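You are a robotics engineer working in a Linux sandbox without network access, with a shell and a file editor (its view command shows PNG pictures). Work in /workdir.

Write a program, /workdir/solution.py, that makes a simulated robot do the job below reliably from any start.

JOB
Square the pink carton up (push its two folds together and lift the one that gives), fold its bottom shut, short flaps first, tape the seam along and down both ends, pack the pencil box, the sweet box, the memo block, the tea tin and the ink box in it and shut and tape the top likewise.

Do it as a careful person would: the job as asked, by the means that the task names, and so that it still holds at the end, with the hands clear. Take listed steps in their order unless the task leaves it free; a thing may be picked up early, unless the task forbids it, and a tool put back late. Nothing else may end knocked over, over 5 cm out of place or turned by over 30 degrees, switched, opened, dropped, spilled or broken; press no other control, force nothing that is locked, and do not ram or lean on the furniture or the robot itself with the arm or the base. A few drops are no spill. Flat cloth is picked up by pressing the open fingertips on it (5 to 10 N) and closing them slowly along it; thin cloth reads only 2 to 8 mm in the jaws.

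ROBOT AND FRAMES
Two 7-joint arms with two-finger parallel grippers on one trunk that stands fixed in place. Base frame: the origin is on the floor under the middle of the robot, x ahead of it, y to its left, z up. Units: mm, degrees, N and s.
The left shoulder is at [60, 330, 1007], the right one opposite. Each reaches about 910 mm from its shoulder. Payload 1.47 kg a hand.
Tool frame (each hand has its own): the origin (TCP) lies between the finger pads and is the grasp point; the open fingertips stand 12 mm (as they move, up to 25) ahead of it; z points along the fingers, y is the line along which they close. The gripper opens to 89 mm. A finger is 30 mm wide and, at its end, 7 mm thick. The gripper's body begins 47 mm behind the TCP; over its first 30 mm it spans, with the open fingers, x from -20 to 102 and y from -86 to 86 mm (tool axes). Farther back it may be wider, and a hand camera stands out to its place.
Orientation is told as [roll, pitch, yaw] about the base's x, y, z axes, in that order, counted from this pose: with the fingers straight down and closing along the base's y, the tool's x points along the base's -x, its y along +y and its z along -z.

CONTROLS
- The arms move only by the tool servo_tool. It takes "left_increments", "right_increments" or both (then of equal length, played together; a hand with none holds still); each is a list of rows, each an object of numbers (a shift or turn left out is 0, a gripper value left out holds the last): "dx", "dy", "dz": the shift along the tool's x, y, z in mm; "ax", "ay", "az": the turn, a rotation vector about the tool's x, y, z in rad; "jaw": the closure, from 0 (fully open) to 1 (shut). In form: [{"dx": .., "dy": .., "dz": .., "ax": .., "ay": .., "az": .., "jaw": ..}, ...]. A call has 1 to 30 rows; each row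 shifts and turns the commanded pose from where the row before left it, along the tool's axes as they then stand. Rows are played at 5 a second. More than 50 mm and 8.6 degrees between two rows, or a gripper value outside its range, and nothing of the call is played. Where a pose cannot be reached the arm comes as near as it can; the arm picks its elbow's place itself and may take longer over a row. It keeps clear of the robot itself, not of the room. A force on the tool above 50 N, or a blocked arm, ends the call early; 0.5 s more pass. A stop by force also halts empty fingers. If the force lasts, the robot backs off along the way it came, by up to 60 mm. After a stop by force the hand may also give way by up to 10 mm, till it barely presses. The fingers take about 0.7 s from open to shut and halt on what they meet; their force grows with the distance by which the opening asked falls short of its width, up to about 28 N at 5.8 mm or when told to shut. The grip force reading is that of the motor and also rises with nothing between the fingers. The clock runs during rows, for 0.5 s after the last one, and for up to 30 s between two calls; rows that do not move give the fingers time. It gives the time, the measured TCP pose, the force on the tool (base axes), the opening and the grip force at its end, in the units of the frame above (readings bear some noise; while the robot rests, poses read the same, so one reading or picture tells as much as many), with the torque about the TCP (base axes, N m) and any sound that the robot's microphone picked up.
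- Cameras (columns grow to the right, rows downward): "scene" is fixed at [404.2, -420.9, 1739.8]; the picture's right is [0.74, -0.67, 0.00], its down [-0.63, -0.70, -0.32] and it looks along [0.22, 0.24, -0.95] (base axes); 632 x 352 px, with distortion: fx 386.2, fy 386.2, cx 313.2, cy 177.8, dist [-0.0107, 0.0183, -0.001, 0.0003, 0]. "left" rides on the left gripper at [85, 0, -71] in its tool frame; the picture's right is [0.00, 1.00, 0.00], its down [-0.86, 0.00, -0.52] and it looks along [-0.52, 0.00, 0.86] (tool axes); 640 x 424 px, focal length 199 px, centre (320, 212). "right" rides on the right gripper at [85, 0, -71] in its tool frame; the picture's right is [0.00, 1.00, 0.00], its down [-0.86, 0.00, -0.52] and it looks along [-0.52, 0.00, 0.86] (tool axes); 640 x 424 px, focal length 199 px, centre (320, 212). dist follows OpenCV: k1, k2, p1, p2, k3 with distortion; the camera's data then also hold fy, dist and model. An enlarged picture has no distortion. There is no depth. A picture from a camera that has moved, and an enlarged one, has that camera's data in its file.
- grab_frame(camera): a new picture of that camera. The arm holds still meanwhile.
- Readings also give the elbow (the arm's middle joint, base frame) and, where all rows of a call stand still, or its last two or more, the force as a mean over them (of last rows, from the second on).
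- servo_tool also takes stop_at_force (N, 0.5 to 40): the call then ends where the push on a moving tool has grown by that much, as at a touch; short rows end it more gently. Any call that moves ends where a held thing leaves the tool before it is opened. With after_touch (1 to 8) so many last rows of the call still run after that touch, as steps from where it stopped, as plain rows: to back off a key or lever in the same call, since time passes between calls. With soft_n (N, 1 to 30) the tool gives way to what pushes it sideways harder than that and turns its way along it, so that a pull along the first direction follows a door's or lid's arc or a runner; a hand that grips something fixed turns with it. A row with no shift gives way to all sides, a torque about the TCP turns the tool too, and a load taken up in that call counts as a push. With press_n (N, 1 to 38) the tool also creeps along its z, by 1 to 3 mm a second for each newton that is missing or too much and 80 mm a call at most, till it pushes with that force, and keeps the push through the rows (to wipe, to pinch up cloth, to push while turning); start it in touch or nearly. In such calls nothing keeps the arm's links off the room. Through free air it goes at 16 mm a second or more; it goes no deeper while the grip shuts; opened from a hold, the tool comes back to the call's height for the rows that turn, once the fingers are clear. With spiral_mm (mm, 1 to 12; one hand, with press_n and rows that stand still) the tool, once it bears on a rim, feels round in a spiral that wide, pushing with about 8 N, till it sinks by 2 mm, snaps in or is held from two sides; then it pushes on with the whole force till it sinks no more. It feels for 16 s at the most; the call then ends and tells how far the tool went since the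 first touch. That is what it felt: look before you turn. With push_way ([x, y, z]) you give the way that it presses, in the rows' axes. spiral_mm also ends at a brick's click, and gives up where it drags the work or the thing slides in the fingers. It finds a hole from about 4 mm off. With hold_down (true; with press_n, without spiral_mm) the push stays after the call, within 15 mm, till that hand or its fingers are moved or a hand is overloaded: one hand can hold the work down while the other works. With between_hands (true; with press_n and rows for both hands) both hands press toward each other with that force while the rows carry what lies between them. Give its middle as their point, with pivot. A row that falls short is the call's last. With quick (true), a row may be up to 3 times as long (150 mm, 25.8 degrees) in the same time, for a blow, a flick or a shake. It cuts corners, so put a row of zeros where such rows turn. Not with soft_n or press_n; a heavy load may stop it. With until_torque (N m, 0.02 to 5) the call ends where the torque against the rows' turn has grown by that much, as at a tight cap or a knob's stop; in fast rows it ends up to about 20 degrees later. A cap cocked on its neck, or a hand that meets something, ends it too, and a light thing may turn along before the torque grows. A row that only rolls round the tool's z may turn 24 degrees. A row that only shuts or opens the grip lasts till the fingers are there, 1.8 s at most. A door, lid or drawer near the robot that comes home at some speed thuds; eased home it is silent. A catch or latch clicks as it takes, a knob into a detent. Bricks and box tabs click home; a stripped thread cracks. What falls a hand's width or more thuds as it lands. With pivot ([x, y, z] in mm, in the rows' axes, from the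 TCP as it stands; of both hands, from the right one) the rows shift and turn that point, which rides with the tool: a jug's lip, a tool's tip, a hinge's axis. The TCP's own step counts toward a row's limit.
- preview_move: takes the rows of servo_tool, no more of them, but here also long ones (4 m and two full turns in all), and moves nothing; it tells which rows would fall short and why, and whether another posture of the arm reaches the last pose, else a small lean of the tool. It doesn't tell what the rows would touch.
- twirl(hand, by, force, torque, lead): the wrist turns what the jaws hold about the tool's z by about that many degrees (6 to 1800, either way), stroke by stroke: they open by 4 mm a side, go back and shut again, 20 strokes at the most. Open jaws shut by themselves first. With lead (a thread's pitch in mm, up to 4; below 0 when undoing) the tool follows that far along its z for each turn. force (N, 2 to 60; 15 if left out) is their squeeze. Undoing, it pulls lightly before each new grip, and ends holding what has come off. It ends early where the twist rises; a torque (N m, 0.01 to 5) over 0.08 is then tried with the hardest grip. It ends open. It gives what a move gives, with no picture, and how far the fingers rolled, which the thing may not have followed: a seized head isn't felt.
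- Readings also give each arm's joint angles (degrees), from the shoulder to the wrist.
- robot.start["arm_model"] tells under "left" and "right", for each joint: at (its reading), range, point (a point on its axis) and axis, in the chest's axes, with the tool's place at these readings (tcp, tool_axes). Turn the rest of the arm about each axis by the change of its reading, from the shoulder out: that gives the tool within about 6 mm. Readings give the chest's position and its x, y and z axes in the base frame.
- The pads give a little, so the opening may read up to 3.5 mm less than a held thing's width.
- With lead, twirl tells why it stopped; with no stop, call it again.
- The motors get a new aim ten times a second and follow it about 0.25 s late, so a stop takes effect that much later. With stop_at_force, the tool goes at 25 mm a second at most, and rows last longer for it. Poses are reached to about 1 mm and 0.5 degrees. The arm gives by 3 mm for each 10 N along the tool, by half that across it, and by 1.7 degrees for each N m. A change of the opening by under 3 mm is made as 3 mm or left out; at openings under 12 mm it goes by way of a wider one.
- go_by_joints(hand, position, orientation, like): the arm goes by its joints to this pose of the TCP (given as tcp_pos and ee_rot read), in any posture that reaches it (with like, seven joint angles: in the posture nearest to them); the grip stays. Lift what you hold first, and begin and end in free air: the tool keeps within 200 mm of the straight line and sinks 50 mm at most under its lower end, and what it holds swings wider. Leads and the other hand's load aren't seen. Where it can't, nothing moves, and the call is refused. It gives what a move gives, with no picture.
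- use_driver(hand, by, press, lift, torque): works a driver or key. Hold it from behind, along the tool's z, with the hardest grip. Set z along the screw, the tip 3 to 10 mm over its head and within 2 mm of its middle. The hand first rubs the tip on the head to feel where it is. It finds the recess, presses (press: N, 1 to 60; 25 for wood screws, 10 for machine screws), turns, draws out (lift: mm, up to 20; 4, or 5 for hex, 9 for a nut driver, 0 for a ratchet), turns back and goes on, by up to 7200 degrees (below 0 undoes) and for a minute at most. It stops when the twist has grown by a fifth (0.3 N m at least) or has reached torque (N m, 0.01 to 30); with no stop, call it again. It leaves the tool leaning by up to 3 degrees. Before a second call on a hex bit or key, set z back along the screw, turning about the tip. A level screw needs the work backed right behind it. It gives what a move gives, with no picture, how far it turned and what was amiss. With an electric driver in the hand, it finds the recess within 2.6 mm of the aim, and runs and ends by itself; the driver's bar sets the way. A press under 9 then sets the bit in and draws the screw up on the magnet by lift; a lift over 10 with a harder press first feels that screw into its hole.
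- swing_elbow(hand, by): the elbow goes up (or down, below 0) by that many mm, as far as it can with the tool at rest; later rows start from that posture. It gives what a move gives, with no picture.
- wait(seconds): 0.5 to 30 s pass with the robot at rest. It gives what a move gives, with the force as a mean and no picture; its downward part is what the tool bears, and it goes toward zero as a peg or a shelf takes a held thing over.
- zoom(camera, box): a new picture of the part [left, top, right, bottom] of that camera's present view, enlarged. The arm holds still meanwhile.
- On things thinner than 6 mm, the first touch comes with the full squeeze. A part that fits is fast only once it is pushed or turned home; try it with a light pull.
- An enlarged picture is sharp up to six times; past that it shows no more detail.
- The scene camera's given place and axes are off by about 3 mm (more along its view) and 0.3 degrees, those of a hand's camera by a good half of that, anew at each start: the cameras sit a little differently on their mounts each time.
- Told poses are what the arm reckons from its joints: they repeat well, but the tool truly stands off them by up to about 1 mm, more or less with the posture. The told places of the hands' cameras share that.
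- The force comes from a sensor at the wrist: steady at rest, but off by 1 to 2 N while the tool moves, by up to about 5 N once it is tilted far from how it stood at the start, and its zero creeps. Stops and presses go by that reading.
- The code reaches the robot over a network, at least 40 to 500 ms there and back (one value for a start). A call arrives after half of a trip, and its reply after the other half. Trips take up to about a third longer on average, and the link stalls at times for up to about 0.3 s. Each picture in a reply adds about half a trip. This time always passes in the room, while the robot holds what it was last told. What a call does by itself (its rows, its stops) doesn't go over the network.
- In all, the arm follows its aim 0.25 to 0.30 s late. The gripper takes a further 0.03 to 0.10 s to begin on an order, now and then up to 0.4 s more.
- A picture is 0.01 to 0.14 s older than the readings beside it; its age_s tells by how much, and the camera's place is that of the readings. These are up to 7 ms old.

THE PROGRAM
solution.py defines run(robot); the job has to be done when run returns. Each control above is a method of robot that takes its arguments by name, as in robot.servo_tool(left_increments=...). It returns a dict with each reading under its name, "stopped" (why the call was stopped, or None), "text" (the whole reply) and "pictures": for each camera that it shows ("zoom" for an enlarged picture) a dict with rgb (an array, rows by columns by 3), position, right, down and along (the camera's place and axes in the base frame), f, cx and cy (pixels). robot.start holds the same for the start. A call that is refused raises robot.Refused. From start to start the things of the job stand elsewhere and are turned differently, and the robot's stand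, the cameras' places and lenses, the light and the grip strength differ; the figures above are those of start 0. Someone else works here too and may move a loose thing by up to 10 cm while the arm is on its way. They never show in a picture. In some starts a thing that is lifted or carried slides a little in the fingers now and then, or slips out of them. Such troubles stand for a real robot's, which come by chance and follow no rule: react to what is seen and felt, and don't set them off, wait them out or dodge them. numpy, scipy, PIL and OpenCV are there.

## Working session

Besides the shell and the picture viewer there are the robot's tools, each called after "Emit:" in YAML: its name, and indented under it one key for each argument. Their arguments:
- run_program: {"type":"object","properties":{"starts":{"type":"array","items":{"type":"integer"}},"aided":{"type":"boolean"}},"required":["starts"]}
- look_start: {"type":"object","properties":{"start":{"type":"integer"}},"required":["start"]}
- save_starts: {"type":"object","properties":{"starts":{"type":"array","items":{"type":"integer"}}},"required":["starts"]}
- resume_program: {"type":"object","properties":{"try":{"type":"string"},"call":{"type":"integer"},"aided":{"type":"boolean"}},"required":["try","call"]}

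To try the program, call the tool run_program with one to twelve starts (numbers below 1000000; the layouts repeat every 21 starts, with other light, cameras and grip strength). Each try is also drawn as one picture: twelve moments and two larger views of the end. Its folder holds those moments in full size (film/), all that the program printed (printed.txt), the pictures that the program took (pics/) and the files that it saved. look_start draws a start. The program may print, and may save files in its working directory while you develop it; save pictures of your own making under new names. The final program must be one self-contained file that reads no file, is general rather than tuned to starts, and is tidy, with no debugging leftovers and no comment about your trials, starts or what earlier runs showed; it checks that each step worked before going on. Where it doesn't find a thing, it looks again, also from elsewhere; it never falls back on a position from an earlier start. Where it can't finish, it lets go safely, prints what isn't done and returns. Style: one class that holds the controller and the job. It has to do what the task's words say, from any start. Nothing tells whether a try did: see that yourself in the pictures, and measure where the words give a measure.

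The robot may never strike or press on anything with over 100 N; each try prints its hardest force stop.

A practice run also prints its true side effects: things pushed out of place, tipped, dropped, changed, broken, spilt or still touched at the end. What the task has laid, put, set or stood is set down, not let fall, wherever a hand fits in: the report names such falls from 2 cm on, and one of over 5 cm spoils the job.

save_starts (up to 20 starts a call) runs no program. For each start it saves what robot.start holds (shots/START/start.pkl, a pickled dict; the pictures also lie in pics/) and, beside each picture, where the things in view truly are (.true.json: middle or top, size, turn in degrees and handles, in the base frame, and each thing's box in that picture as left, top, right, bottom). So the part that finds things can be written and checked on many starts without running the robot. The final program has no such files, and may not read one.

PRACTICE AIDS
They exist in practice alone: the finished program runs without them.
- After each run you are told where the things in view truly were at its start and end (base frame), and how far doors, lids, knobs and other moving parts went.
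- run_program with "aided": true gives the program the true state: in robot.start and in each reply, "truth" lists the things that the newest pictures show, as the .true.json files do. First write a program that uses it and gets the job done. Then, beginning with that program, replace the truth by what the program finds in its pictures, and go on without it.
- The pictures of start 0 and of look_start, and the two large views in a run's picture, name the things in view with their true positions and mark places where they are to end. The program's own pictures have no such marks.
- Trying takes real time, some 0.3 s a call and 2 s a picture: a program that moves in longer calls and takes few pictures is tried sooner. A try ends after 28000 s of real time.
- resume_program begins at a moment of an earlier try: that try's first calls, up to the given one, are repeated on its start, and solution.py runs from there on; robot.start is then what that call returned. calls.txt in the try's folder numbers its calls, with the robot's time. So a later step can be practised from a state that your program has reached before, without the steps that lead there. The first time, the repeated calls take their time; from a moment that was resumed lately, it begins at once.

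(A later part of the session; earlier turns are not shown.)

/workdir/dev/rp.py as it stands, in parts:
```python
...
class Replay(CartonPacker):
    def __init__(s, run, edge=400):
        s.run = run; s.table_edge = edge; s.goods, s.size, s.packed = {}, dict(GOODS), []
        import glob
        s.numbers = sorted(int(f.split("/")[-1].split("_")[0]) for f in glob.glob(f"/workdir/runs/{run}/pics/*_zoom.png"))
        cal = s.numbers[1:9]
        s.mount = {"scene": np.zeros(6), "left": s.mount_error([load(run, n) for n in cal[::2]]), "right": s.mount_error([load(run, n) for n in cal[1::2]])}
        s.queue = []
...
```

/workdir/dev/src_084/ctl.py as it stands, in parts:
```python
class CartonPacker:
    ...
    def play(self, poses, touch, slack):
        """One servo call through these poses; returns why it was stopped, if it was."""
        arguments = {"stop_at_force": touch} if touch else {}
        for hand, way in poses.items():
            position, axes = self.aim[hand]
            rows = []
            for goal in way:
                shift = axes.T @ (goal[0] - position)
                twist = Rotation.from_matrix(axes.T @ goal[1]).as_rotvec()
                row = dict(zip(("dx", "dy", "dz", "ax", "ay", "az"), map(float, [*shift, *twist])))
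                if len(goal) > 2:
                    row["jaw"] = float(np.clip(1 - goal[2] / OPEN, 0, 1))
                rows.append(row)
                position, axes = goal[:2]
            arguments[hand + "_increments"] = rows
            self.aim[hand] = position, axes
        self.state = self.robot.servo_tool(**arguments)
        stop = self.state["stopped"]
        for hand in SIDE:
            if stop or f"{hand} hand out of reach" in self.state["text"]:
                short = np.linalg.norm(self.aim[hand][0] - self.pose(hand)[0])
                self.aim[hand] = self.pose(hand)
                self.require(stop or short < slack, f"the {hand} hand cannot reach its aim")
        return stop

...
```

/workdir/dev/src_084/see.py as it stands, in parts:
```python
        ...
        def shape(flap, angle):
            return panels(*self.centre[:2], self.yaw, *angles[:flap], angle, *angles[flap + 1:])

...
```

View /workdir/m.png

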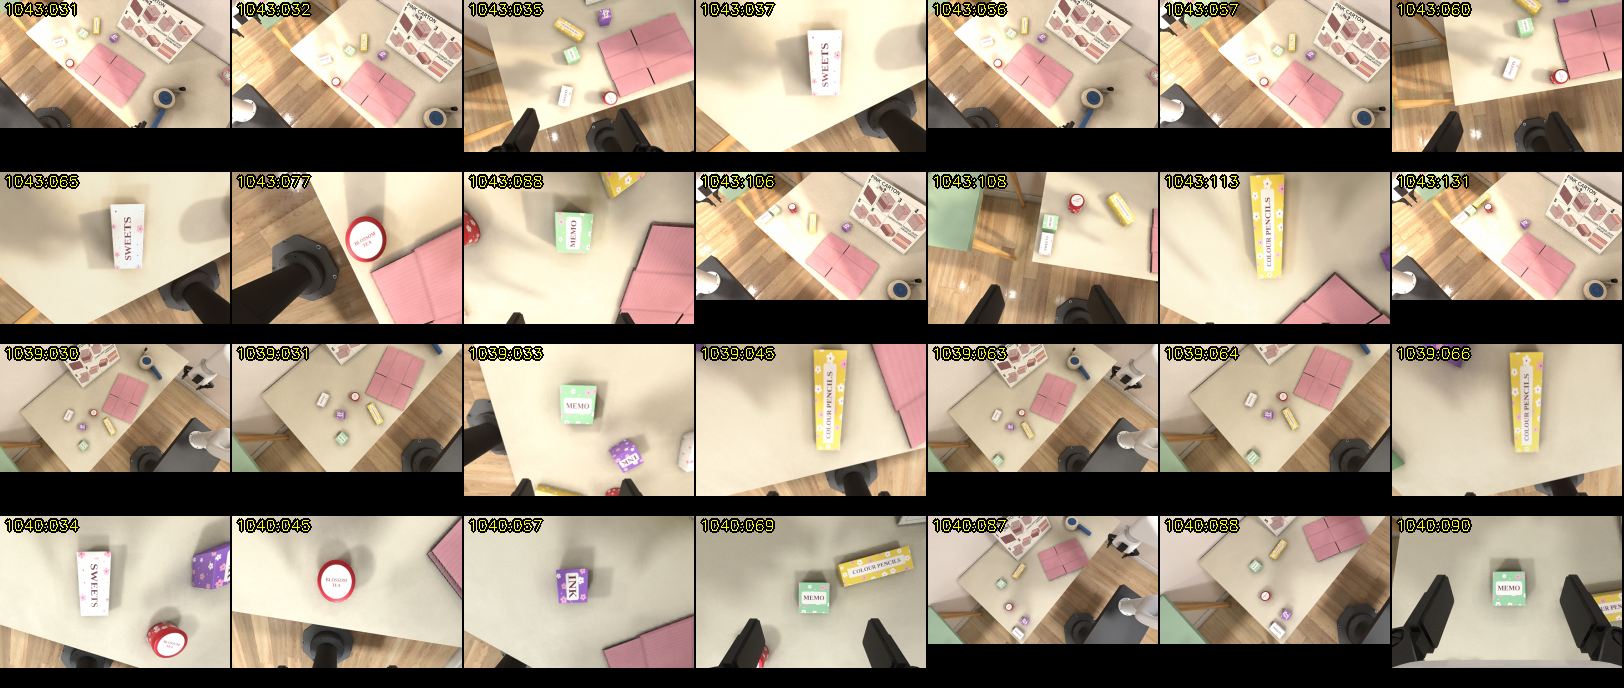

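Emit:
run_program:
  starts: [1047,1048,1049,1050,1051,1052,1053,1054,1055]

```text
start 1047: the program ran to its end; ended at 1209 s after 574 calls; force stops 0; side effects: none; picture: runs/086_start1047/film.png
truly, at the start (base frame, mm): pink carton middle [658.0, -244.0, 742.0], turned -83.0 degrees; pencil box middle [782.0, 88.0, 751.0], turned 102.0 degrees; pink carton inside top [614.0, -250.0, 818.0], turned -83.0 degrees; sweet box middle [543.0, 123.0, 753.0], turned -153.0 degrees; memo block middle [705.0, -63.0, 755.0], turned -16.0 degrees; tea tin middle [666.0, 173.0, 759.0], turned 174.0 degrees; ink box middle [657.0, 21.0, 760.0], turned -163.0 degrees; pink carton back bottom flap middle [590.0, -404.0, 751.0], turned to 0.0 degrees (shut 90.0, open 0.0); pink carton front bottom flap middle [570.0, -256.0, 742.0], turned to 0.0 degrees (shut 90.0, open 0.0); pink carton left bottom flap middle [570.0, -225.0, 748.0], turned to 0.0 degrees (shut 90.0, open 0.0); pink carton back wall middle [678.0, -393.0, 751.0], turned to 178.0 degrees (shut 90.0, open 0.0); pink carton left wall middle [655.0, -214.0, 748.0], turned to 2.0 degrees (shut 90.0, open 0.0); pink carton back top flap middle [766.0, -381.0, 751.0], turned to 0.0 degrees (shut 90.0, open 0.0); pink carton front top flap middle [747.0, -233.0, 742.0], turned to 0.0 degrees (shut 90.0, open 0.0); pink carton left top flap middle [739.0, -203.0, 748.0], turned to 0.0 degrees (shut 90.0, open 0.0); blue tape gun middle [710.0, -586.0, 769.0], turned 14.0 degrees
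truly, at the end (base frame, mm): pink carton middle [607.0, -126.0, 792.0], turned 164.0 degrees; pencil box middle [611.0, -91.0, 758.0], turned 167.0 degrees; pink carton inside top [628.0, -52.0, 748.0], turned 164.0 degrees; sweet box middle [564.0, -10.0, 760.0], turned 83.0 degrees; memo block middle [710.0, -37.0, 762.0], turned -16.0 degrees; tea tin middle [638.0, -17.0, 762.0], turned 79.0 degrees; ink box middle [615.0, -94.0, 789.0], turned 162.0 degrees
truly, parts that move: pink carton back bottom flap turns from 90 (shut) to 0 (open) degrees: 0 at the start, 0 to 90.3 on the way, 90 at the end; pink carton front bottom flap turns from 90 (shut) to 0 (open) degrees: 0 at the start, 0 to 90.3 on the way, 90 at the end; pink carton left bottom flap turns from 90 (shut) to 0 (open) degrees: 0 at the start, 0 to 151.6 on the way, 89.7 at the end; pink carton back wall turns from 90 (shut) to 0 (open) degrees: 178 at the start, 45 to 178 on the way, 88.8 at the end; pink carton left wall turns from 90 (shut) to 0 (open) degrees: 2 at the start, 2 to 135 on the way, 91.2 at the end; pink carton back top flap turns from 90 (shut) to 0 (open) degrees: 0 at the start, -75.8 to 90.3 on the way, 90.3 at the end; pink carton front top flap turns from 90 (shut) to 0 (open) degrees: 0 at the start, -76.6 to 90.3 on the way, 90.3 at the end; pink carton left top flap turns from 90 (shut) to 0 (open) degrees: 0 at the start, 0 to 143.5 on the way, 90 at the end

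start 1048: the program ran to its end; ended at 1426 s after 583 calls; force stops 0; side effects: none; picture: runs/086_start1048/film.png
truly, at the start (base frame, mm): pink carton middle [610.0, -232.0, 742.0], turned -79.0 degrees; pencil box middle [857.0, 121.0, 751.0], turned 159.0 degrees; pink carton inside top [567.0, -241.0, 818.0], turned -79.0 degrees; sweet box middle [535.0, -33.0, 753.0], turned 104.0 degrees; memo block middle [639.0, -33.0, 755.0], turned 56.0 degrees; tea tin middle [624.0, 86.0, 759.0], turned 170.0 degrees; ink box middle [781.0, -140.0, 760.0], turned 38.0 degrees; pink carton left bottom flap middle [521.0, -220.0, 748.0], turned to 0.0 degrees (shut 90.0, open 0.0); pink carton front bottom flap middle [523.0, -250.0, 742.0], turned to 0.0 degrees (shut 90.0, open 0.0); pink carton back bottom flap middle [553.0, -397.0, 751.0], turned to 0.0 degrees (shut 90.0, open 0.0); pink carton left wall middle [604.0, -203.0, 748.0], turned to 2.0 degrees (shut 90.0, open 0.0); pink carton back wall middle [640.0, -379.0, 751.0], turned to 178.0 degrees (shut 90.0, open 0.0); pink carton left top flap middle [688.0, -186.0, 748.0], turned to 0.0 degrees (shut 90.0, open 0.0); pink carton front top flap middle [697.0, -215.0, 742.0], turned to 0.0 degrees (shut 90.0, open 0.0); pink carton back top flap middle [727.0, -362.0, 751.0], turned to 0.0 degrees (shut 90.0, open 0.0)
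truly, at the end (base frame, mm): pink carton middle [611.0, -132.0, 792.0], turned 163.0 degrees; pencil box middle [614.0, -102.0, 758.0], turned 167.0 degrees; pink carton inside top [633.0, -58.0, 748.0], turned 163.0 degrees; sweet box middle [571.0, -2.0, 760.0], turned 73.0 degrees; memo block middle [716.0, -45.0, 762.0], turned -17.0 degrees; tea tin middle [644.0, -22.0, 762.0], turned 138.0 degrees; ink box middle [619.0, -100.0, 789.0], turned 71.0 degrees
truly, parts that move: pink carton left bottom flap turns from 90 (shut) to 0 (open) degrees: 0 at the start, 0 to 151.1 on the way, 89.7 at the end; pink carton front bottom flap turns from 90 (shut) to 0 (open) degrees: 0 at the start, 0 to 90.3 on the way, 90 at the end; pink carton back bottom flap turns from 90 (shut) to 0 (open) degrees: 0 at the start, 0 to 90.3 on the way, 90 at the end; pink carton left wall turns from 90 (shut) to 0 (open) degrees: 2 at the start, 2 to 135 on the way, 91.7 at the end; pink carton back wall turns from 90 (shut) to 0 (open) degrees: 178 at the start, 45 to 178 on the way, 88.3 at the end; pink carton left top flap turns from 90 (shut) to 0 (open) degrees: 0 at the start, 0 to 143.5 on the way, 90 at the end; pink carton front top flap turns from 90 (shut) to 0 (open) degrees: 0 at the start, -71 to 90.3 on the way, 90.2 at the end; pink carton back top flap turns from 90 (shut) to 0 (open) degrees: 0 at the start, -73.5 to 90.3 on the way, 90.3 at the end

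start 1049: the program ran to its end; ended at 1714 s after 773 calls; force stops 0; side effects: none; picture: runs/086_start1049/film.png
truly, at the start (base frame, mm): pink carton middle [636.0, -166.0, 742.0], turned -67.0 degrees; pencil box middle [844.0, 98.0, 751.0], turned 56.0 degrees; pink carton inside top [595.0, -183.0, 818.0], turned -67.0 degrees; sweet box middle [694.0, 215.0, 753.0], turned 14.0 degrees; memo block middle [562.0, 175.0, 755.0], turned -114.0 degrees; tea tin middle [625.0, 80.0, 759.0], turned 139.0 degrees; ink box middle [845.0, 203.0, 760.0], turned 76.0 degrees; pink carton left bottom flap middle [546.0, -171.0, 748.0], turned to 0.0 degrees (shut 90.0, open 0.0); pink carton front bottom flap middle [554.0, -201.0, 742.0], turned to 0.0 degrees (shut 90.0, open 0.0); pink carton left wall middle [624.0, -138.0, 748.0], turned to 2.0 degrees (shut 90.0, open 0.0); pink carton back bottom flap middle [613.0, -338.0, 751.0], turned to 0.0 degrees (shut 90.0, open 0.0); pink carton left top flap middle [702.0, -105.0, 748.0], turned to 0.0 degrees (shut 90.0, open 0.0); pink carton back wall middle [695.0, -304.0, 751.0], turned to 178.0 degrees (shut 90.0, open 0.0); pink carton front top flap middle [718.0, -131.0, 742.0], turned to 0.0 degrees (shut 90.0, open 0.0)
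truly, at the end (base frame, mm): pink carton middle [599.0, -126.0, 792.0], turned 162.0 degrees; pencil box middle [604.0, -97.0, 758.0], turned -17.0 degrees; pink carton inside top [623.0, -53.0, 748.0], turned 162.0 degrees; sweet box middle [560.0, -5.0, 760.0], turned -100.0 degrees; memo block middle [705.0, -42.0, 762.0], turned 163.0 degrees; tea tin middle [634.0, -19.0, 762.0], turned 134.0 degrees; ink box middle [609.0, -95.0, 789.0], turned 70.0 degrees; pink carton front top flap middle [609.0, -97.0, 866.0], turned to 53.3 degrees (shut 90.0, open 0.0)
truly, parts that move: pink carton left bottom flap turns from 90 (shut) to 0 (open) degrees: 0 at the start, 0 to 150.3 on the way, 89.7 at the end; pink carton front bottom flap turns from 90 (shut) to 0 (open) degrees: 0 at the start, 0 to 90.4 on the way, 90 at the end; pink carton left wall turns from 90 (shut) to 0 (open) degrees: 2 at the start, 2 to 135 on the way, 91.6 at the end; pink carton back bottom flap turns from 90 (shut) to 0 (open) degrees: 0 at the start, 0 to 90.3 on the way, 90 at the end; pink carton left top flap turns from 90 (shut) to 0 (open) degrees: 0 at the start, 0 to 143.5 on the way, 88.4 at the end; pink carton back wall turns from 90 (shut) to 0 (open) degrees: 178 at the start, 45 to 178 on the way, 88.4 at the end; pink carton front top flap turns from 90 (shut) to 0 (open) degrees: 0 at the start, -74.5 to 90.3 on the way, 53.3 at the end; pink carton back top flap turns from 90 (shut) to 0 (open) degrees: 0 at the start, -76.7 to 90.3 on the way, 53.2 at the end
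Attempt 1 to tape the top failed: a held thing slipped out
Attempt 2 to tape the top failed: the tape gun was not found
Attempt 3 to tape the top failed: the tape gun was not found
Attempt 4 to tape the top failed: the tape gun was not found
Attempt 5 to tape the top failed: the tape gun was not found
Attempt 6 to tape the top failed: the tape gun was not found
Attempt 7 to tape the top failed: the tape gun was not found
Attempt 8 to tape the top failed: the tape gun was not found
Attempt 9 to tape the top failed: the tape gun was not found
Attempt 10 to tape the top failed: the tape gun was not found
Not done: tape the top

start 1050: the program ran to its end; ended at 1217 s after 587 calls; force stops 0; side effects: none; picture: runs/086_start1050/film.png
truly, at the start (base frame, mm): pencil box middle [791.0, -51.0, 751.0], turned -111.0 degrees; pink carton inside top [604.0, -235.0, 818.0], turned -104.0 degrees; sweet box middle [639.0, 101.0, 753.0], turned 53.0 degrees; memo block middle [803.0, 141.0, 755.0], turned -12.0 degrees; tea tin middle [575.0, -3.0, 759.0], turned 157.0 degrees; ink box middle [678.0, -31.0, 760.0], turned 94.0 degrees; pink carton back bottom flap middle [524.0, -370.0, 751.0], turned to 0.0 degrees (shut 90.0, open 0.0); pink carton back wall middle [610.0, -392.0, 751.0], turned to 178.0 degrees (shut 90.0, open 0.0); pink carton front bottom flap middle [561.0, -224.0, 742.0], turned to 0.0 degrees (shut 90.0, open 0.0); pink carton left bottom flap middle [573.0, -196.0, 748.0], turned to 0.0 degrees (shut 90.0, open 0.0); pink carton left wall middle [655.0, -217.0, 748.0], turned to 2.0 degrees (shut 90.0, open 0.0); pink carton back top flap middle [696.0, -414.0, 751.0], turned to 0.0 degrees (shut 90.0, open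 0.0); pink carton front top flap middle [733.0, -269.0, 742.0], turned to 0.0 degrees (shut 90.0, open 0.0); pink carton left top flap middle [737.0, -239.0, 748.0], turned to 0.0 degrees (shut 90.0, open 0.0)
truly, at the end (base frame, mm): pink carton middle [612.0, -123.0, 792.0], turned 165.0 degrees; pencil box middle [616.0, -88.0, 758.0], turned 171.0 degrees; pink carton inside top [633.0, -49.0, 748.0], turned 165.0 degrees; sweet box middle [569.0, -1.0, 760.0], turned -105.0 degrees; memo block middle [715.0, -32.0, 762.0], turned -15.0 degrees; tea tin middle [642.0, -14.0, 762.0], turned 125.0 degrees; ink box middle [620.0, -91.0, 789.0], turned 74.0 degrees
truly, parts that move: pink carton back bottom flap turns from 90 (shut) to 0 (open) degrees: 0 at the start, 0 to 90.4 on the way, 90 at the end; pink carton back wall turns from 90 (shut) to 0 (open) degrees: 178 at the start, 45 to 178 on the way, 89.3 at the end; pink carton front bottom flap turns from 90 (shut) to 0 (open) degrees: 0 at the start, 0 to 90.4 on the way, 90 at the end; pink carton left bottom flap turns from 90 (shut) to 0 (open) degrees: 0 at the start, 0 to 149 on the way, 89.7 at the end; pink carton left wall turns from 90 (shut) to 0 (open) degrees: 2 at the start, 2 to 135 on the way, 90.7 at the end; pink carton back top flap turns from 90 (shut) to 0 (open) degrees: 0 at the start, -76 to 90.3 on the way, 90.3 at the end; pink carton front top flap turns from 90 (shut) to 0 (open) degrees: 0 at the start, -75.5 to 90.3 on the way, 90.2 at the end; pink carton left top flap turns from 90 (shut) to 0 (open) degrees: 0 at the start, 0 to 143.4 on the way, 90 at the end

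start 1051: the program ran to its end; ended at 1241 s after 572 calls; force stops 0; side effects: none; picture: runs/086_start1051/film.png
truly, at the start (base frame, mm): pencil box middle [791.0, 21.0, 751.0], turned -71.0 degrees; pink carton inside top [671.0, -212.0, 818.0], turned -104.0 degrees; sweet box middle [642.0, 127.0, 753.0], turned 161.0 degrees; memo block middle [680.0, -34.0, 755.0], turned -134.0 degrees; tea tin middle [548.0, -8.0, 759.0], turned 79.0 degrees; ink box middle [731.0, 161.0, 760.0], turned 53.0 degrees; pink carton back bottom flap middle [592.0, -347.0, 751.0], turned to 0.0 degrees (shut 90.0, open 0.0); pink carton front bottom flap middle [628.0, -201.0, 742.0], turned to 0.0 degrees (shut 90.0, open 0.0); pink carton left bottom flap middle [639.0, -173.0, 748.0], turned to 0.0 degrees (shut 90.0, open 0.0); pink carton right bottom flap middle [589.0, -377.0, 744.0], turned to -0.0 degrees (shut 90.0, open 0.0); pink carton back wall middle [678.0, -368.0, 751.0], turned to 178.0 degrees (shut 90.0, open 0.0); pink carton left wall middle [722.0, -193.0, 748.0], turned to 2.0 degrees (shut 90.0, open 0.0)
truly, at the end (base frame, mm): pink carton middle [612.0, -122.0, 792.0], turned 164.0 degrees; pencil box middle [615.0, -85.0, 758.0], turned -13.0 degrees; pink carton inside top [633.0, -48.0, 748.0], turned 164.0 degrees; sweet box middle [569.0, -1.0, 760.0], turned 77.0 degrees; memo block middle [715.0, -32.0, 762.0], turned 164.0 degrees; tea tin middle [643.0, -13.0, 762.0], turned 47.0 degrees; ink box middle [620.0, -90.0, 789.0], turned 74.0 degrees
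truly, parts that move: pink carton back bottom flap turns from 90 (shut) to 0 (open) degrees: 0 at the start, 0 to 90.4 on the way, 90 at the end; pink carton front bottom flap turns from 90 (shut) to 0 (open) degrees: 0 at the start, 0 to 90.4 on the way, 90 at the end; pink carton left bottom flap turns from 90 (shut) to 0 (open) degrees: 0 at the start, 0 to 150.8 on the way, 89.7 at the end; pink carton right bottom flap turns from 90 (shut) to 0 (open) degrees: -0 at the start, -0 to 153.1 on the way, 89.7 at the end; pink carton back wall turns from 90 (shut) to 0 (open) degrees: 178 at the start, 45 to 178 on the way, 89.2 at the end; pink carton left wall turns from 90 (shut) to 0 (open) degrees: 2 at the start, 2 to 135 on the way, 90.8 at the end; pink carton left top flap turns from 90 (shut) to 0 (open) degrees: 0 at the start, 0 to 143.5 on the way, 90 at the end; pink carton front top flap turns from 90 (shut) to 0 (open) degrees: 0 at the start, -75.9 to 90.3 on the way, 90.2 at the end

start 1052: the program ran to its end; ended at 1201 s after 558 calls; force stops 0; side effects: none; picture: runs/086_start1052/film.png
truly, at the start (base frame, mm): pink carton middle [630.0, -36.0, 742.0], turned -84.0 degrees; pencil box middle [842.0, 185.0, 751.0], turned 14.0 degrees; pink carton inside top [586.0, -41.0, 818.0], turned -84.0 degrees; sweet box middle [531.0, 186.0, 753.0], turned 8.0 degrees; memo block middle [824.0, 79.0, 755.0], turned -78.0 degrees; tea tin middle [704.0, 294.0, 759.0], turned -9.0 degrees; ink box middle [801.0, 277.0, 760.0], turned -114.0 degrees; pink carton back bottom flap middle [558.0, -195.0, 751.0], turned to 0.0 degrees (shut 90.0, open 0.0); pink carton back wall middle [647.0, -185.0, 751.0], turned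 to 178.0 degrees (shut 90.0, open 0.0); pink carton back top flap middle [735.0, -176.0, 751.0], turned to 0.0 degrees (shut 90.0, open 0.0); pink carton front bottom flap middle [542.0, -46.0, 742.0], turned to 0.0 degrees (shut 90.0, open 0.0); pink carton left bottom flap middle [543.0, -16.0, 748.0], turned to 0.0 degrees (shut 90.0, open 0.0); pink carton left wall middle [627.0, -6.0, 748.0], turned to 2.0 degrees (shut 90.0, open 0.0); pink carton front top flap middle [719.0, -27.0, 742.0], turned to 0.0 degrees (shut 90.0, open 0.0); blue tape gun middle [689.0, -463.0, 769.0], turned 5.0 degrees; pink carton left top flap middle [711.0, 3.0, 748.0], turned to 0.0 degrees (shut 90.0, open 0.0)
truly, at the end (base frame, mm): pink carton middle [608.0, -122.0, 792.0], turned 163.0 degrees; pencil box middle [614.0, -93.0, 758.0], turned -11.0 degrees; pink carton inside top [631.0, -48.0, 748.0], turned 163.0 degrees; sweet box middle [568.0, 1.0, 760.0], turned -104.0 degrees; memo block middle [713.0, -35.0, 762.0], turned -106.0 degrees; tea tin middle [640.0, -11.0, 762.0], turned 3.0 degrees; ink box middle [617.0, -89.0, 789.0], turned -108.0 degrees
truly, parts that move: pink carton back bottom flap turns from 90 (shut) to 0 (open) degrees: 0 at the start, 0 to 90.3 on the way, 90 at the end; pink carton back wall turns from 90 (shut) to 0 (open) degrees: 178 at the start, 45 to 178 on the way, 88.7 at the end; pink carton back top flap turns from 90 (shut) to 0 (open) degrees: 0 at the start, -76.4 to 90.3 on the way, 90.3 at the end; pink carton front bottom flap turns from 90 (shut) to 0 (open) degrees: 0 at the start, 0 to 90.3 on the way, 90 at the end; pink carton left bottom flap turns from 90 (shut) to 0 (open) degrees: 0 at the start, 0 to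 158.4 on the way, 89.7 at the end; pink carton left wall turns from 90 (shut) to 0 (open) degrees: 2 at the start, 2 to 135 on the way, 91.3 at the end; pink carton front top flap turns from 90 (shut) to 0 (open) degrees: 0 at the start, -73.9 to 90.3 on the way, 90.2 at the end; pink carton left top flap turns from 90 (shut) to 0 (open) degrees: 0 at the start, 0 to 143.5 on the way, 90 at the end

start 1053: the program ran to its end; ended at 1225 s after 595 calls; force stops 0; side effects: none; picture: runs/086_start1053/film.png
truly, at the start (base frame, mm): pink carton middle [711.0, -156.0, 742.0], turned -119.0 degrees; pencil box middle [878.0, 153.0, 751.0], turned -119.0 degrees; pink carton inside top [672.0, -134.0, 818.0], turned -119.0 degrees; sweet box middle [631.0, 204.0, 753.0], turned -17.0 degrees; memo block middle [663.0, 45.0, 755.0], turned -126.0 degrees; tea tin middle [729.0, 253.0, 759.0], turned -3.0 degrees; ink box middle [556.0, 25.0, 760.0], turned 36.0 degrees; pink carton back wall middle [639.0, -287.0, 751.0], turned to 178.0 degrees (shut 90.0, open 0.0); pink carton back bottom flap middle [561.0, -244.0, 751.0], turned to 0.0 degrees (shut 90.0, open 0.0); pink carton right bottom flap middle [550.0, -272.0, 744.0], turned to -0.0 degrees (shut 90.0, open 0.0); pink carton back top flap middle [717.0, -330.0, 751.0], turned to 0.0 degrees (shut 90.0, open 0.0); pink carton front bottom flap middle [633.0, -113.0, 742.0], turned to 0.0 degrees (shut 90.0, open 0.0); pink carton left wall middle [726.0, -129.0, 748.0], turned to 2.0 degrees (shut 90.0, open 0.0); pink carton left bottom flap middle [651.0, -88.0, 748.0], turned to 0.0 degrees (shut 90.0, open 0.0); pink carton front top flap middle [789.0, -199.0,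 742.0], turned to 0.0 degrees (shut 90.0, open 0.0); pink carton left top flap middle [800.0, -170.0, 748.0], turned to 0.0 degrees (shut 90.0, open 0.0)
truly, at the end (base frame, mm): pink carton middle [606.0, -121.0, 792.0], turned 164.0 degrees; pencil box middle [610.0, -87.0, 758.0], turned 163.0 degrees; pink carton inside top [628.0, -48.0, 748.0], turned 164.0 degrees; sweet box middle [564.0, -4.0, 760.0], turned -97.0 degrees; memo block middle [710.0, -33.0, 762.0], turned 164.0 degrees; tea tin middle [636.0, -12.0, 762.0], turned -56.0 degrees; ink box middle [614.0, -91.0, 789.0], turned -18.0 degrees
truly, parts that move: pink carton back wall turns from 90 (shut) to 0 (open) degrees: 178 at the start, 45 to 178 on the way, 88.9 at the end; pink carton back bottom flap turns from 90 (shut) to 0 (open) degrees: 0 at the start, 0 to 90.4 on the way, 90 at the end; pink carton right bottom flap turns from 90 (shut) to 0 (open) degrees: -0 at the start, -0 to 155.4 on the way, 89.7 at the end; pink carton back top flap turns from 90 (shut) to 0 (open) degrees: 0 at the start, -74.8 to 90.3 on the way, 90.3 at the end; pink carton front bottom flap turns from 90 (shut) to 0 (open) degrees: 0 at the start, 0 to 90.4 on the way, 90 at the end; pink carton left wall turns from 90 (shut) to 0 (open) degrees: 2 at the start, 2 to 135 on the way, 91.1 at the end; pink carton left bottom flap turns from 90 (shut) to 0 (open) degrees: 0 at the start, 0 to 147.4 on the way, 89.7 at the end; pink carton front top flap turns from 90 (shut) to 0 (open) degrees: 0 at the start, -76.4 to 90.3 on the way, 90.3 at the end
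Attempt 1 to move the goods aside failed: the ink box lies otherwise than thought

start 1054: the program ran to its end; ended at 1493 s after 611 calls; force stops 0; side effects: none; picture: runs/086_start1054/film.png
truly, at the start (base frame, mm): pink carton middle [612.0, -244.0, 742.0], turned -73.0 degrees; pencil box middle [815.0, 47.0, 751.0], turned 132.0 degrees; pink carton inside top [569.0, -257.0, 818.0], turned -73.0 degrees; sweet box middle [548.0, -63.0, 753.0], turned 64.0 degrees; memo block middle [565.0, 42.0, 755.0], turned -56.0 degrees; tea tin middle [656.0, -22.0, 759.0], turned 12.0 degrees; ink box middle [602.0, 139.0, 760.0], turned 81.0 degrees; pink carton back bottom flap middle [570.0, -413.0, 751.0], turned to 0.0 degrees (shut 90.0, open 0.0); pink carton front bottom flap middle [527.0, -269.0, 742.0], turned to 0.0 degrees (shut 90.0, open 0.0); pink carton back wall middle [655.0, -387.0, 751.0], turned to 178.0 degrees (shut 90.0, open 0.0); pink carton left bottom flap middle [522.0, -239.0, 748.0], turned to 0.0 degrees (shut 90.0, open 0.0); pink carton left wall middle [603.0, -215.0, 748.0], turned to 2.0 degrees (shut 90.0, open 0.0); pink carton back top flap middle [740.0, -362.0, 751.0], turned to 0.0 degrees (shut 90.0, open 0.0); pink carton front top flap middle [697.0, -218.0, 742.0], turned to 0.0 degrees (shut 90.0, open 0.0); pink carton left top flap middle [685.0, -191.0, 748.0], turned to 0.0 degrees (shut 90.0, open 0.0)
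truly, at the end (base frame, mm): pink carton middle [609.0, -118.0, 792.0], turned 164.0 degrees; pencil box middle [615.0, -83.0, 758.0], turned 168.0 degrees; pink carton inside top [631.0, -45.0, 748.0], turned 164.0 degrees; sweet box middle [566.0, 7.0, 760.0], turned -106.0 degrees; memo block middle [713.0, -28.0, 762.0], turned -106.0 degrees; tea tin middle [640.0, -7.0, 762.0], turned -16.0 degrees; ink box middle [616.0, -86.0, 789.0], turned 72.0 degrees
truly, parts that move: pink carton back bottom flap turns from 90 (shut) to 0 (open) degrees: 0 at the start, 0 to 90.4 on the way, 90 at the end; pink carton front bottom flap turns from 90 (shut) to 0 (open) degrees: 0 at the start, 0 to 90.4 on the way, 90 at the end; pink carton back wall turns from 90 (shut) to 0 (open) degrees: 178 at the start, 45 to 178 on the way, 88.8 at the end; pink carton left bottom flap turns from 90 (shut) to 0 (open) degrees: 0 at the start, 0 to 151.3 on the way, 89.7 at the end; pink carton left wall turns from 90 (shut) to 0 (open) degrees: 2 at the start, 2 to 135 on the way, 91.2 at the end; pink carton back top flap turns from 90 (shut) to 0 (open) degrees: 0 at the start, -72.9 to 90.3 on the way, 90.3 at the end; pink carton front top flap turns from 90 (shut) to 0 (open) degrees: 0 at the start, -71 to 90.3 on the way, 90.2 at the end; pink carton left top flap turns from 90 (shut) to 0 (open) degrees: 0 at the start, 0 to 143.5 on the way, 90 at the end
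Attempt 1 to pack the sweet box failed: the fingers met something

start 1055: the program ran to its end; ended at 1273 s after 578 calls; force stops 0; side effects: none; picture: runs/086_start1055/film.png
truly, at the start (base frame, mm): pencil box middle [823.0, 70.0, 751.0], turned -22.0 degrees; pink carton inside top [619.0, -125.0, 818.0], turned -98.0 degrees; sweet box middle [894.0, 170.0, 753.0], turned -131.0 degrees; memo block middle [646.0, 22.0, 755.0], turned -178.0 degrees; tea tin middle [589.0, 110.0, 759.0], turned 145.0 degrees; ink box middle [687.0, 217.0, 760.0], turned 55.0 degrees; pink carton back bottom flap middle [554.0, -268.0, 751.0], turned to 0.0 degrees (shut 90.0, open 0.0); pink carton front bottom flap middle [575.0, -119.0, 742.0], turned to 0.0 degrees (shut 90.0, open 0.0); pink carton left bottom flap middle [583.0, -90.0, 748.0], turned to 0.0 degrees (shut 90.0, open 0.0); pink carton right bottom flap middle [553.0, -298.0, 744.0], turned to -0.0 degrees (shut 90.0, open 0.0); pink carton back wall middle [641.0, -280.0, 751.0], turned to 178.0 degrees (shut 90.0, open 0.0); pink carton left wall middle [667.0, -102.0, 748.0], turned to 2.0 degrees (shut 90.0, open 0.0); pink carton right wall middle [637.0, -310.0, 744.0], turned to 2.0 degrees (shut 90.0, open 0.0); tea strainer middle [700.0, 933.0, 765.0], turned -90.0 degrees; pink carton back top flap middle [729.0, -293.0, 751.0], turned to 0.0 degrees (shut 90.0, open 0.0); pink carton left top flap middle [751.0, -114.0, 748.0], turned to 0.0 degrees (shut 90.0, open 0.0)
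truly, at the end (base frame, mm): pink carton middle [610.0, -124.0, 792.0], turned 165.0 degrees; pencil box middle [612.0, -95.0, 758.0], turned -10.0 degrees; sweet box middle [566.0, -4.0, 760.0], turned 79.0 degrees; memo block middle [714.0, -33.0, 762.0], turned 75.0 degrees; tea tin middle [640.0, -15.0, 762.0], turned 143.0 degrees; ink box middle [619.0, -92.0, 789.0], turned 74.0 degrees
truly, parts that move: pink carton back bottom flap turns from 90 (shut) to 0 (open) degrees: 0 at the start, 0 to 90.3 on the way, 90 at the end; pink carton front bottom flap turns from 90 (shut) to 0 (open) degrees: 0 at the start, 0 to 90.4 on the way, 90 at the end; pink carton left bottom flap turns from 90 (shut) to 0 (open) degrees: 0 at the start, 0 to 150.1 on the way, 89.7 at the end; pink carton right bottom flap turns from 90 (shut) to 0 (open) degrees: -0 at the start, -0 to 151.5 on the way, 89.7 at the end; pink carton back wall turns from 90 (shut) to 0 (open) degrees: 178 at the start, 45 to 178 on the way, 89 at the end; pink carton left wall turns from 90 (shut) to 0 (open) degrees: 2 at the start, 2 to 135 on the way, 91 at the end; pink carton right wall turns from 90 (shut) to 0 (open) degrees: 2 at the start, 2 to 135 on the way, 91 at the end; pink carton back top flap turns from 90 (shut) to 0 (open) degrees: 0 at the start, -75.5 to 90.3 on the way, 90.3 at the end
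```

```bash
cd /workdir; python3 dev/fin.py 086 && cp m.png m1.png && python3 - <<'E'
import glob,cv2,numpy as np,json
d='runs/086_start1049'
fs=sorted(glob.glob(d+'/pics/*_zoom.png'),key=lambda f:int(f.split('/')[-1].split('_')[0]))
out=[]
for f in fs[-10:]:
    im=cv2.imread(f); h,w=im.shape[:2]; k=min(330/w,250/h); im=cv2.resize(im,None,fx=k,fy=k,interpolation=cv2.INTER_AREA)
    im=cv2.copyMakeBorder(im,0,252-im.shape[0],0,332-im.shape[1],0); t=f.split('/')[-1].split('_')[0]
    cv2.putText(im,t,(3,14),0,.5,(0,0,0),3); cv2.putText(im,t,(3,14),0,.5,(0,255,255),1); out.append(im)
cv2.imwrite('m.png',np.vstack([np.hstack(out[0::2]),np.hstack(out[1::2])]))
E
sed -n 495,560p runs/086_start1049/calls.txt | tr '\n' ';' | sed 's/servo_tool/s/g; s/ s / /g'
```

```text
495 1241.1 go_by_joints;496 1245.4 s;497 1247.6 s;498 1248.0 zoom;499 1251.5 s;500 1255.8 s;501 1256.2 zoom;502 1258.7 s;503 1259.1 zoom;504 1261.3 s;505 1264.5 s;506 1266.0 s;507 1266.4 zoom;508 1271.8 s;509 1272.2 zoom;510 1275.9 s;511 1277.8 s;512 1279.3 s;513 1281.5 s;514 1284.7 s;515 1286.0 s;516 1287.5 s;517 1289.1 s;518 1292.6 s;519 1297.4 s;520 1297.7 zoom;521 1298.3 zoom;522 1300.8 s;523 1301.2 zoom;524 1301.8 zoom;525 1304.2 s;526 1306.3 go_by_joints;527 1309.0 s;528 1309.4 zoom;529 1309.9 zoom;530 1312.7 s;531 1313.1 zoom;532 1313.7 zoom;533 1316.6 s;534 1317.0 zoom;535 1317.6 zoom;536 1319.2 s;537 1320.7 s;538 1322.3 s;539 1323.7 s;540 1324.8 s;541 1326.4 s;542 1327.9 s;543 1331.2 s;544 1334.2 s;545 1334.6 zoom;546 1335.2 zoom;547 1338.6 s;548 1338.9 zoom;549 1339.5 zoom;550 1343.4 s;551 1343.8 zoom;552 1344.4 zoom;553 1347.2 s;554 1347.5 zoom;555 1348.1 zoom;556 1351.8 s;557 1352.2 zoom;558 1352.8 zoom;559 1354.4 s;560 1355.9 s;
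```

View /workdir/m1.png

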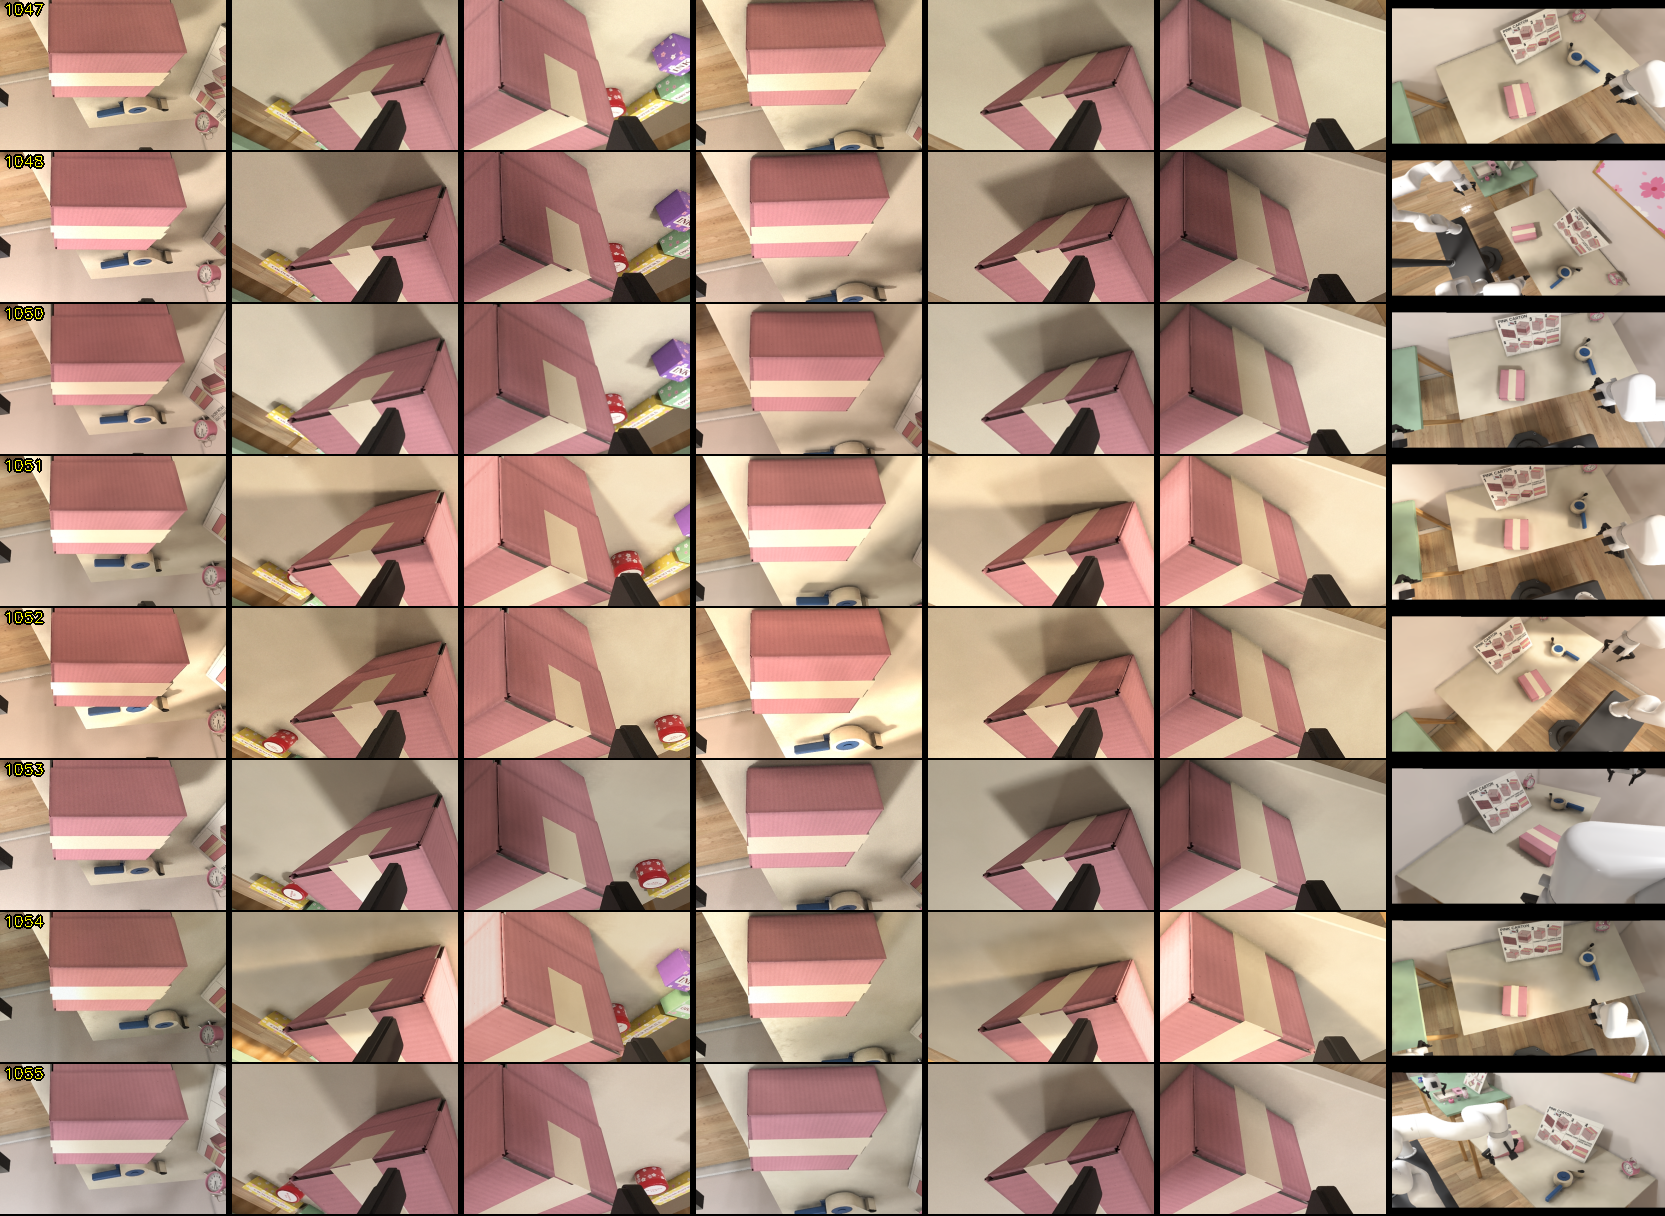

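View /workdir/m.png

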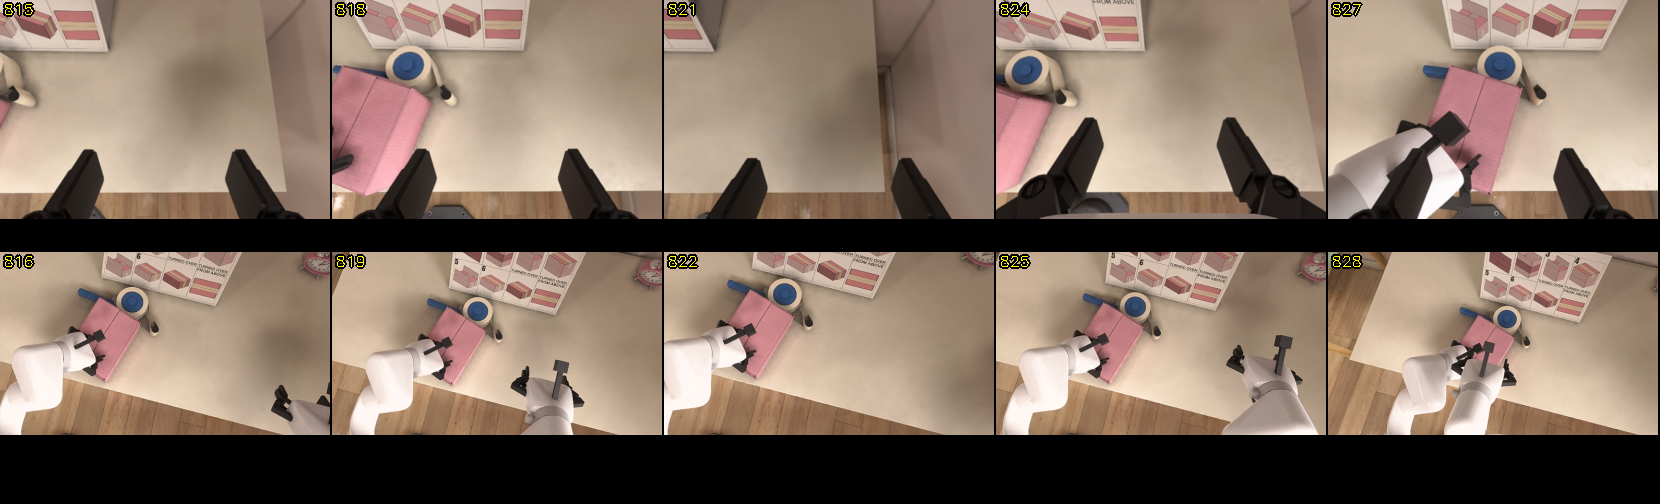

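```bash
cd /workdir && grep -n "CFG" dev/over.py | cut -c1-200; sed -n '/^def run/,$p' dev/over.py | cut -c1-220; echo ---; cat dev/s8.py | cut -c1-200; echo ---; cat dev/sub.py
```

```text
13:        s.r, s.n, s.start, s.Refused, s.truth, s.quiet = robot, CFG.get("call", 0), dict(robot.start), robot.Refused, {}, False
16:        if "call" in CFG: s.start["pictures"] = {c: s.grab_frame(camera=c)["pictures"][c] for c in ("scene", "left", "right")}
129:        if not CFG.get("from", 0) <= i <= CFG.get("to", 99): return True
161:        if "setup" in CFG: CFG["setup"](d)
def run(robot):
    d = Checked(robot)
    try:
        if "setup" in CFG: CFG["setup"](d)
        d.work()
        d.watch(d.sides()); d.snap("end", at=d.centre + 90 * Z)
        log("== END")
    except Exception as e:
        log(traceback.format_exc()[-900:]); print("CRASHED", repr(e))
---

def edge_gun(d):
    d.table_edge = 352; d.angle = 90; d.centre, d.yaw = vec(636, -41, TABLE), -19
    d.mount["right"] = vec(-0.8, -2, 1.3, 0.04, -0.04, 0)
    d.goods = {name: (d.parking_spot(name), 0.0) for name in GOODS}
    m, y, s = d.find_gun()
    d.drag_gun(m, y, s, vec(493, -435, TABLE), -13)
    d.gun_home = m, y
    m2, y2, s = d.find_gun(); log(d.truth["blue tape gun"])
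    old = d.jaws
    def jaws(hand, opening):
        d.snap("jaw", at=m2, half=200); return old(hand, opening)
    d.jaws = jaws
    d.drag_gun(m2, y2, s, m, y)
    d.jaws = old
    d.find_gun()
    d.go_to_rest()

def caught(n, far_gun=False):
    """Pretend that the gun is caught at the n-th press; afterwards shove the gun to the edge."""
    def setup(d):
        d.table_edge = 352; d.angle = 90; d.centre, d.yaw = vec(636, -41, TABLE), -19
        d.mount["right"] = vec(-0.8, -2, 1.3, 0.04, -0.04, 0)
        d.goods = {name: (d.parking_spot(name), 0.0) for name in GOODS}
        if far_gun:
            m, y, s = d.find_gun()
            d.slide_gun(m + turned(Z, y) @ HUB + GUN_HEIGHT * Z)
            d.gun_home = m, y
            d.find_handy_gun(); d.go_to_rest()
        d.look_at_box(ON_FLAPS, 90, 53)
        old, todo = d.press_roller, list(n)
        def press(point, lean, normal, push, learn=True):
            f = old(point, lean, normal, push, learn); k = -(point - d.centre) @ heading(d.yaw)
            if todo and k >= todo[0][0] and point[2] <= todo[0][1]:
                todo.pop(0); raise RuntimeError("the tape gun is caught")
            return f
        d.press_roller = press
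    return setup
---
def sub(f,a,b):
    f='/workdir/src/'+f+'.py'; s=open(f).read(); assert s.count(a)==1,(f,a,s.count(a)); open(f,'w').write(s.replace(a,b))
```

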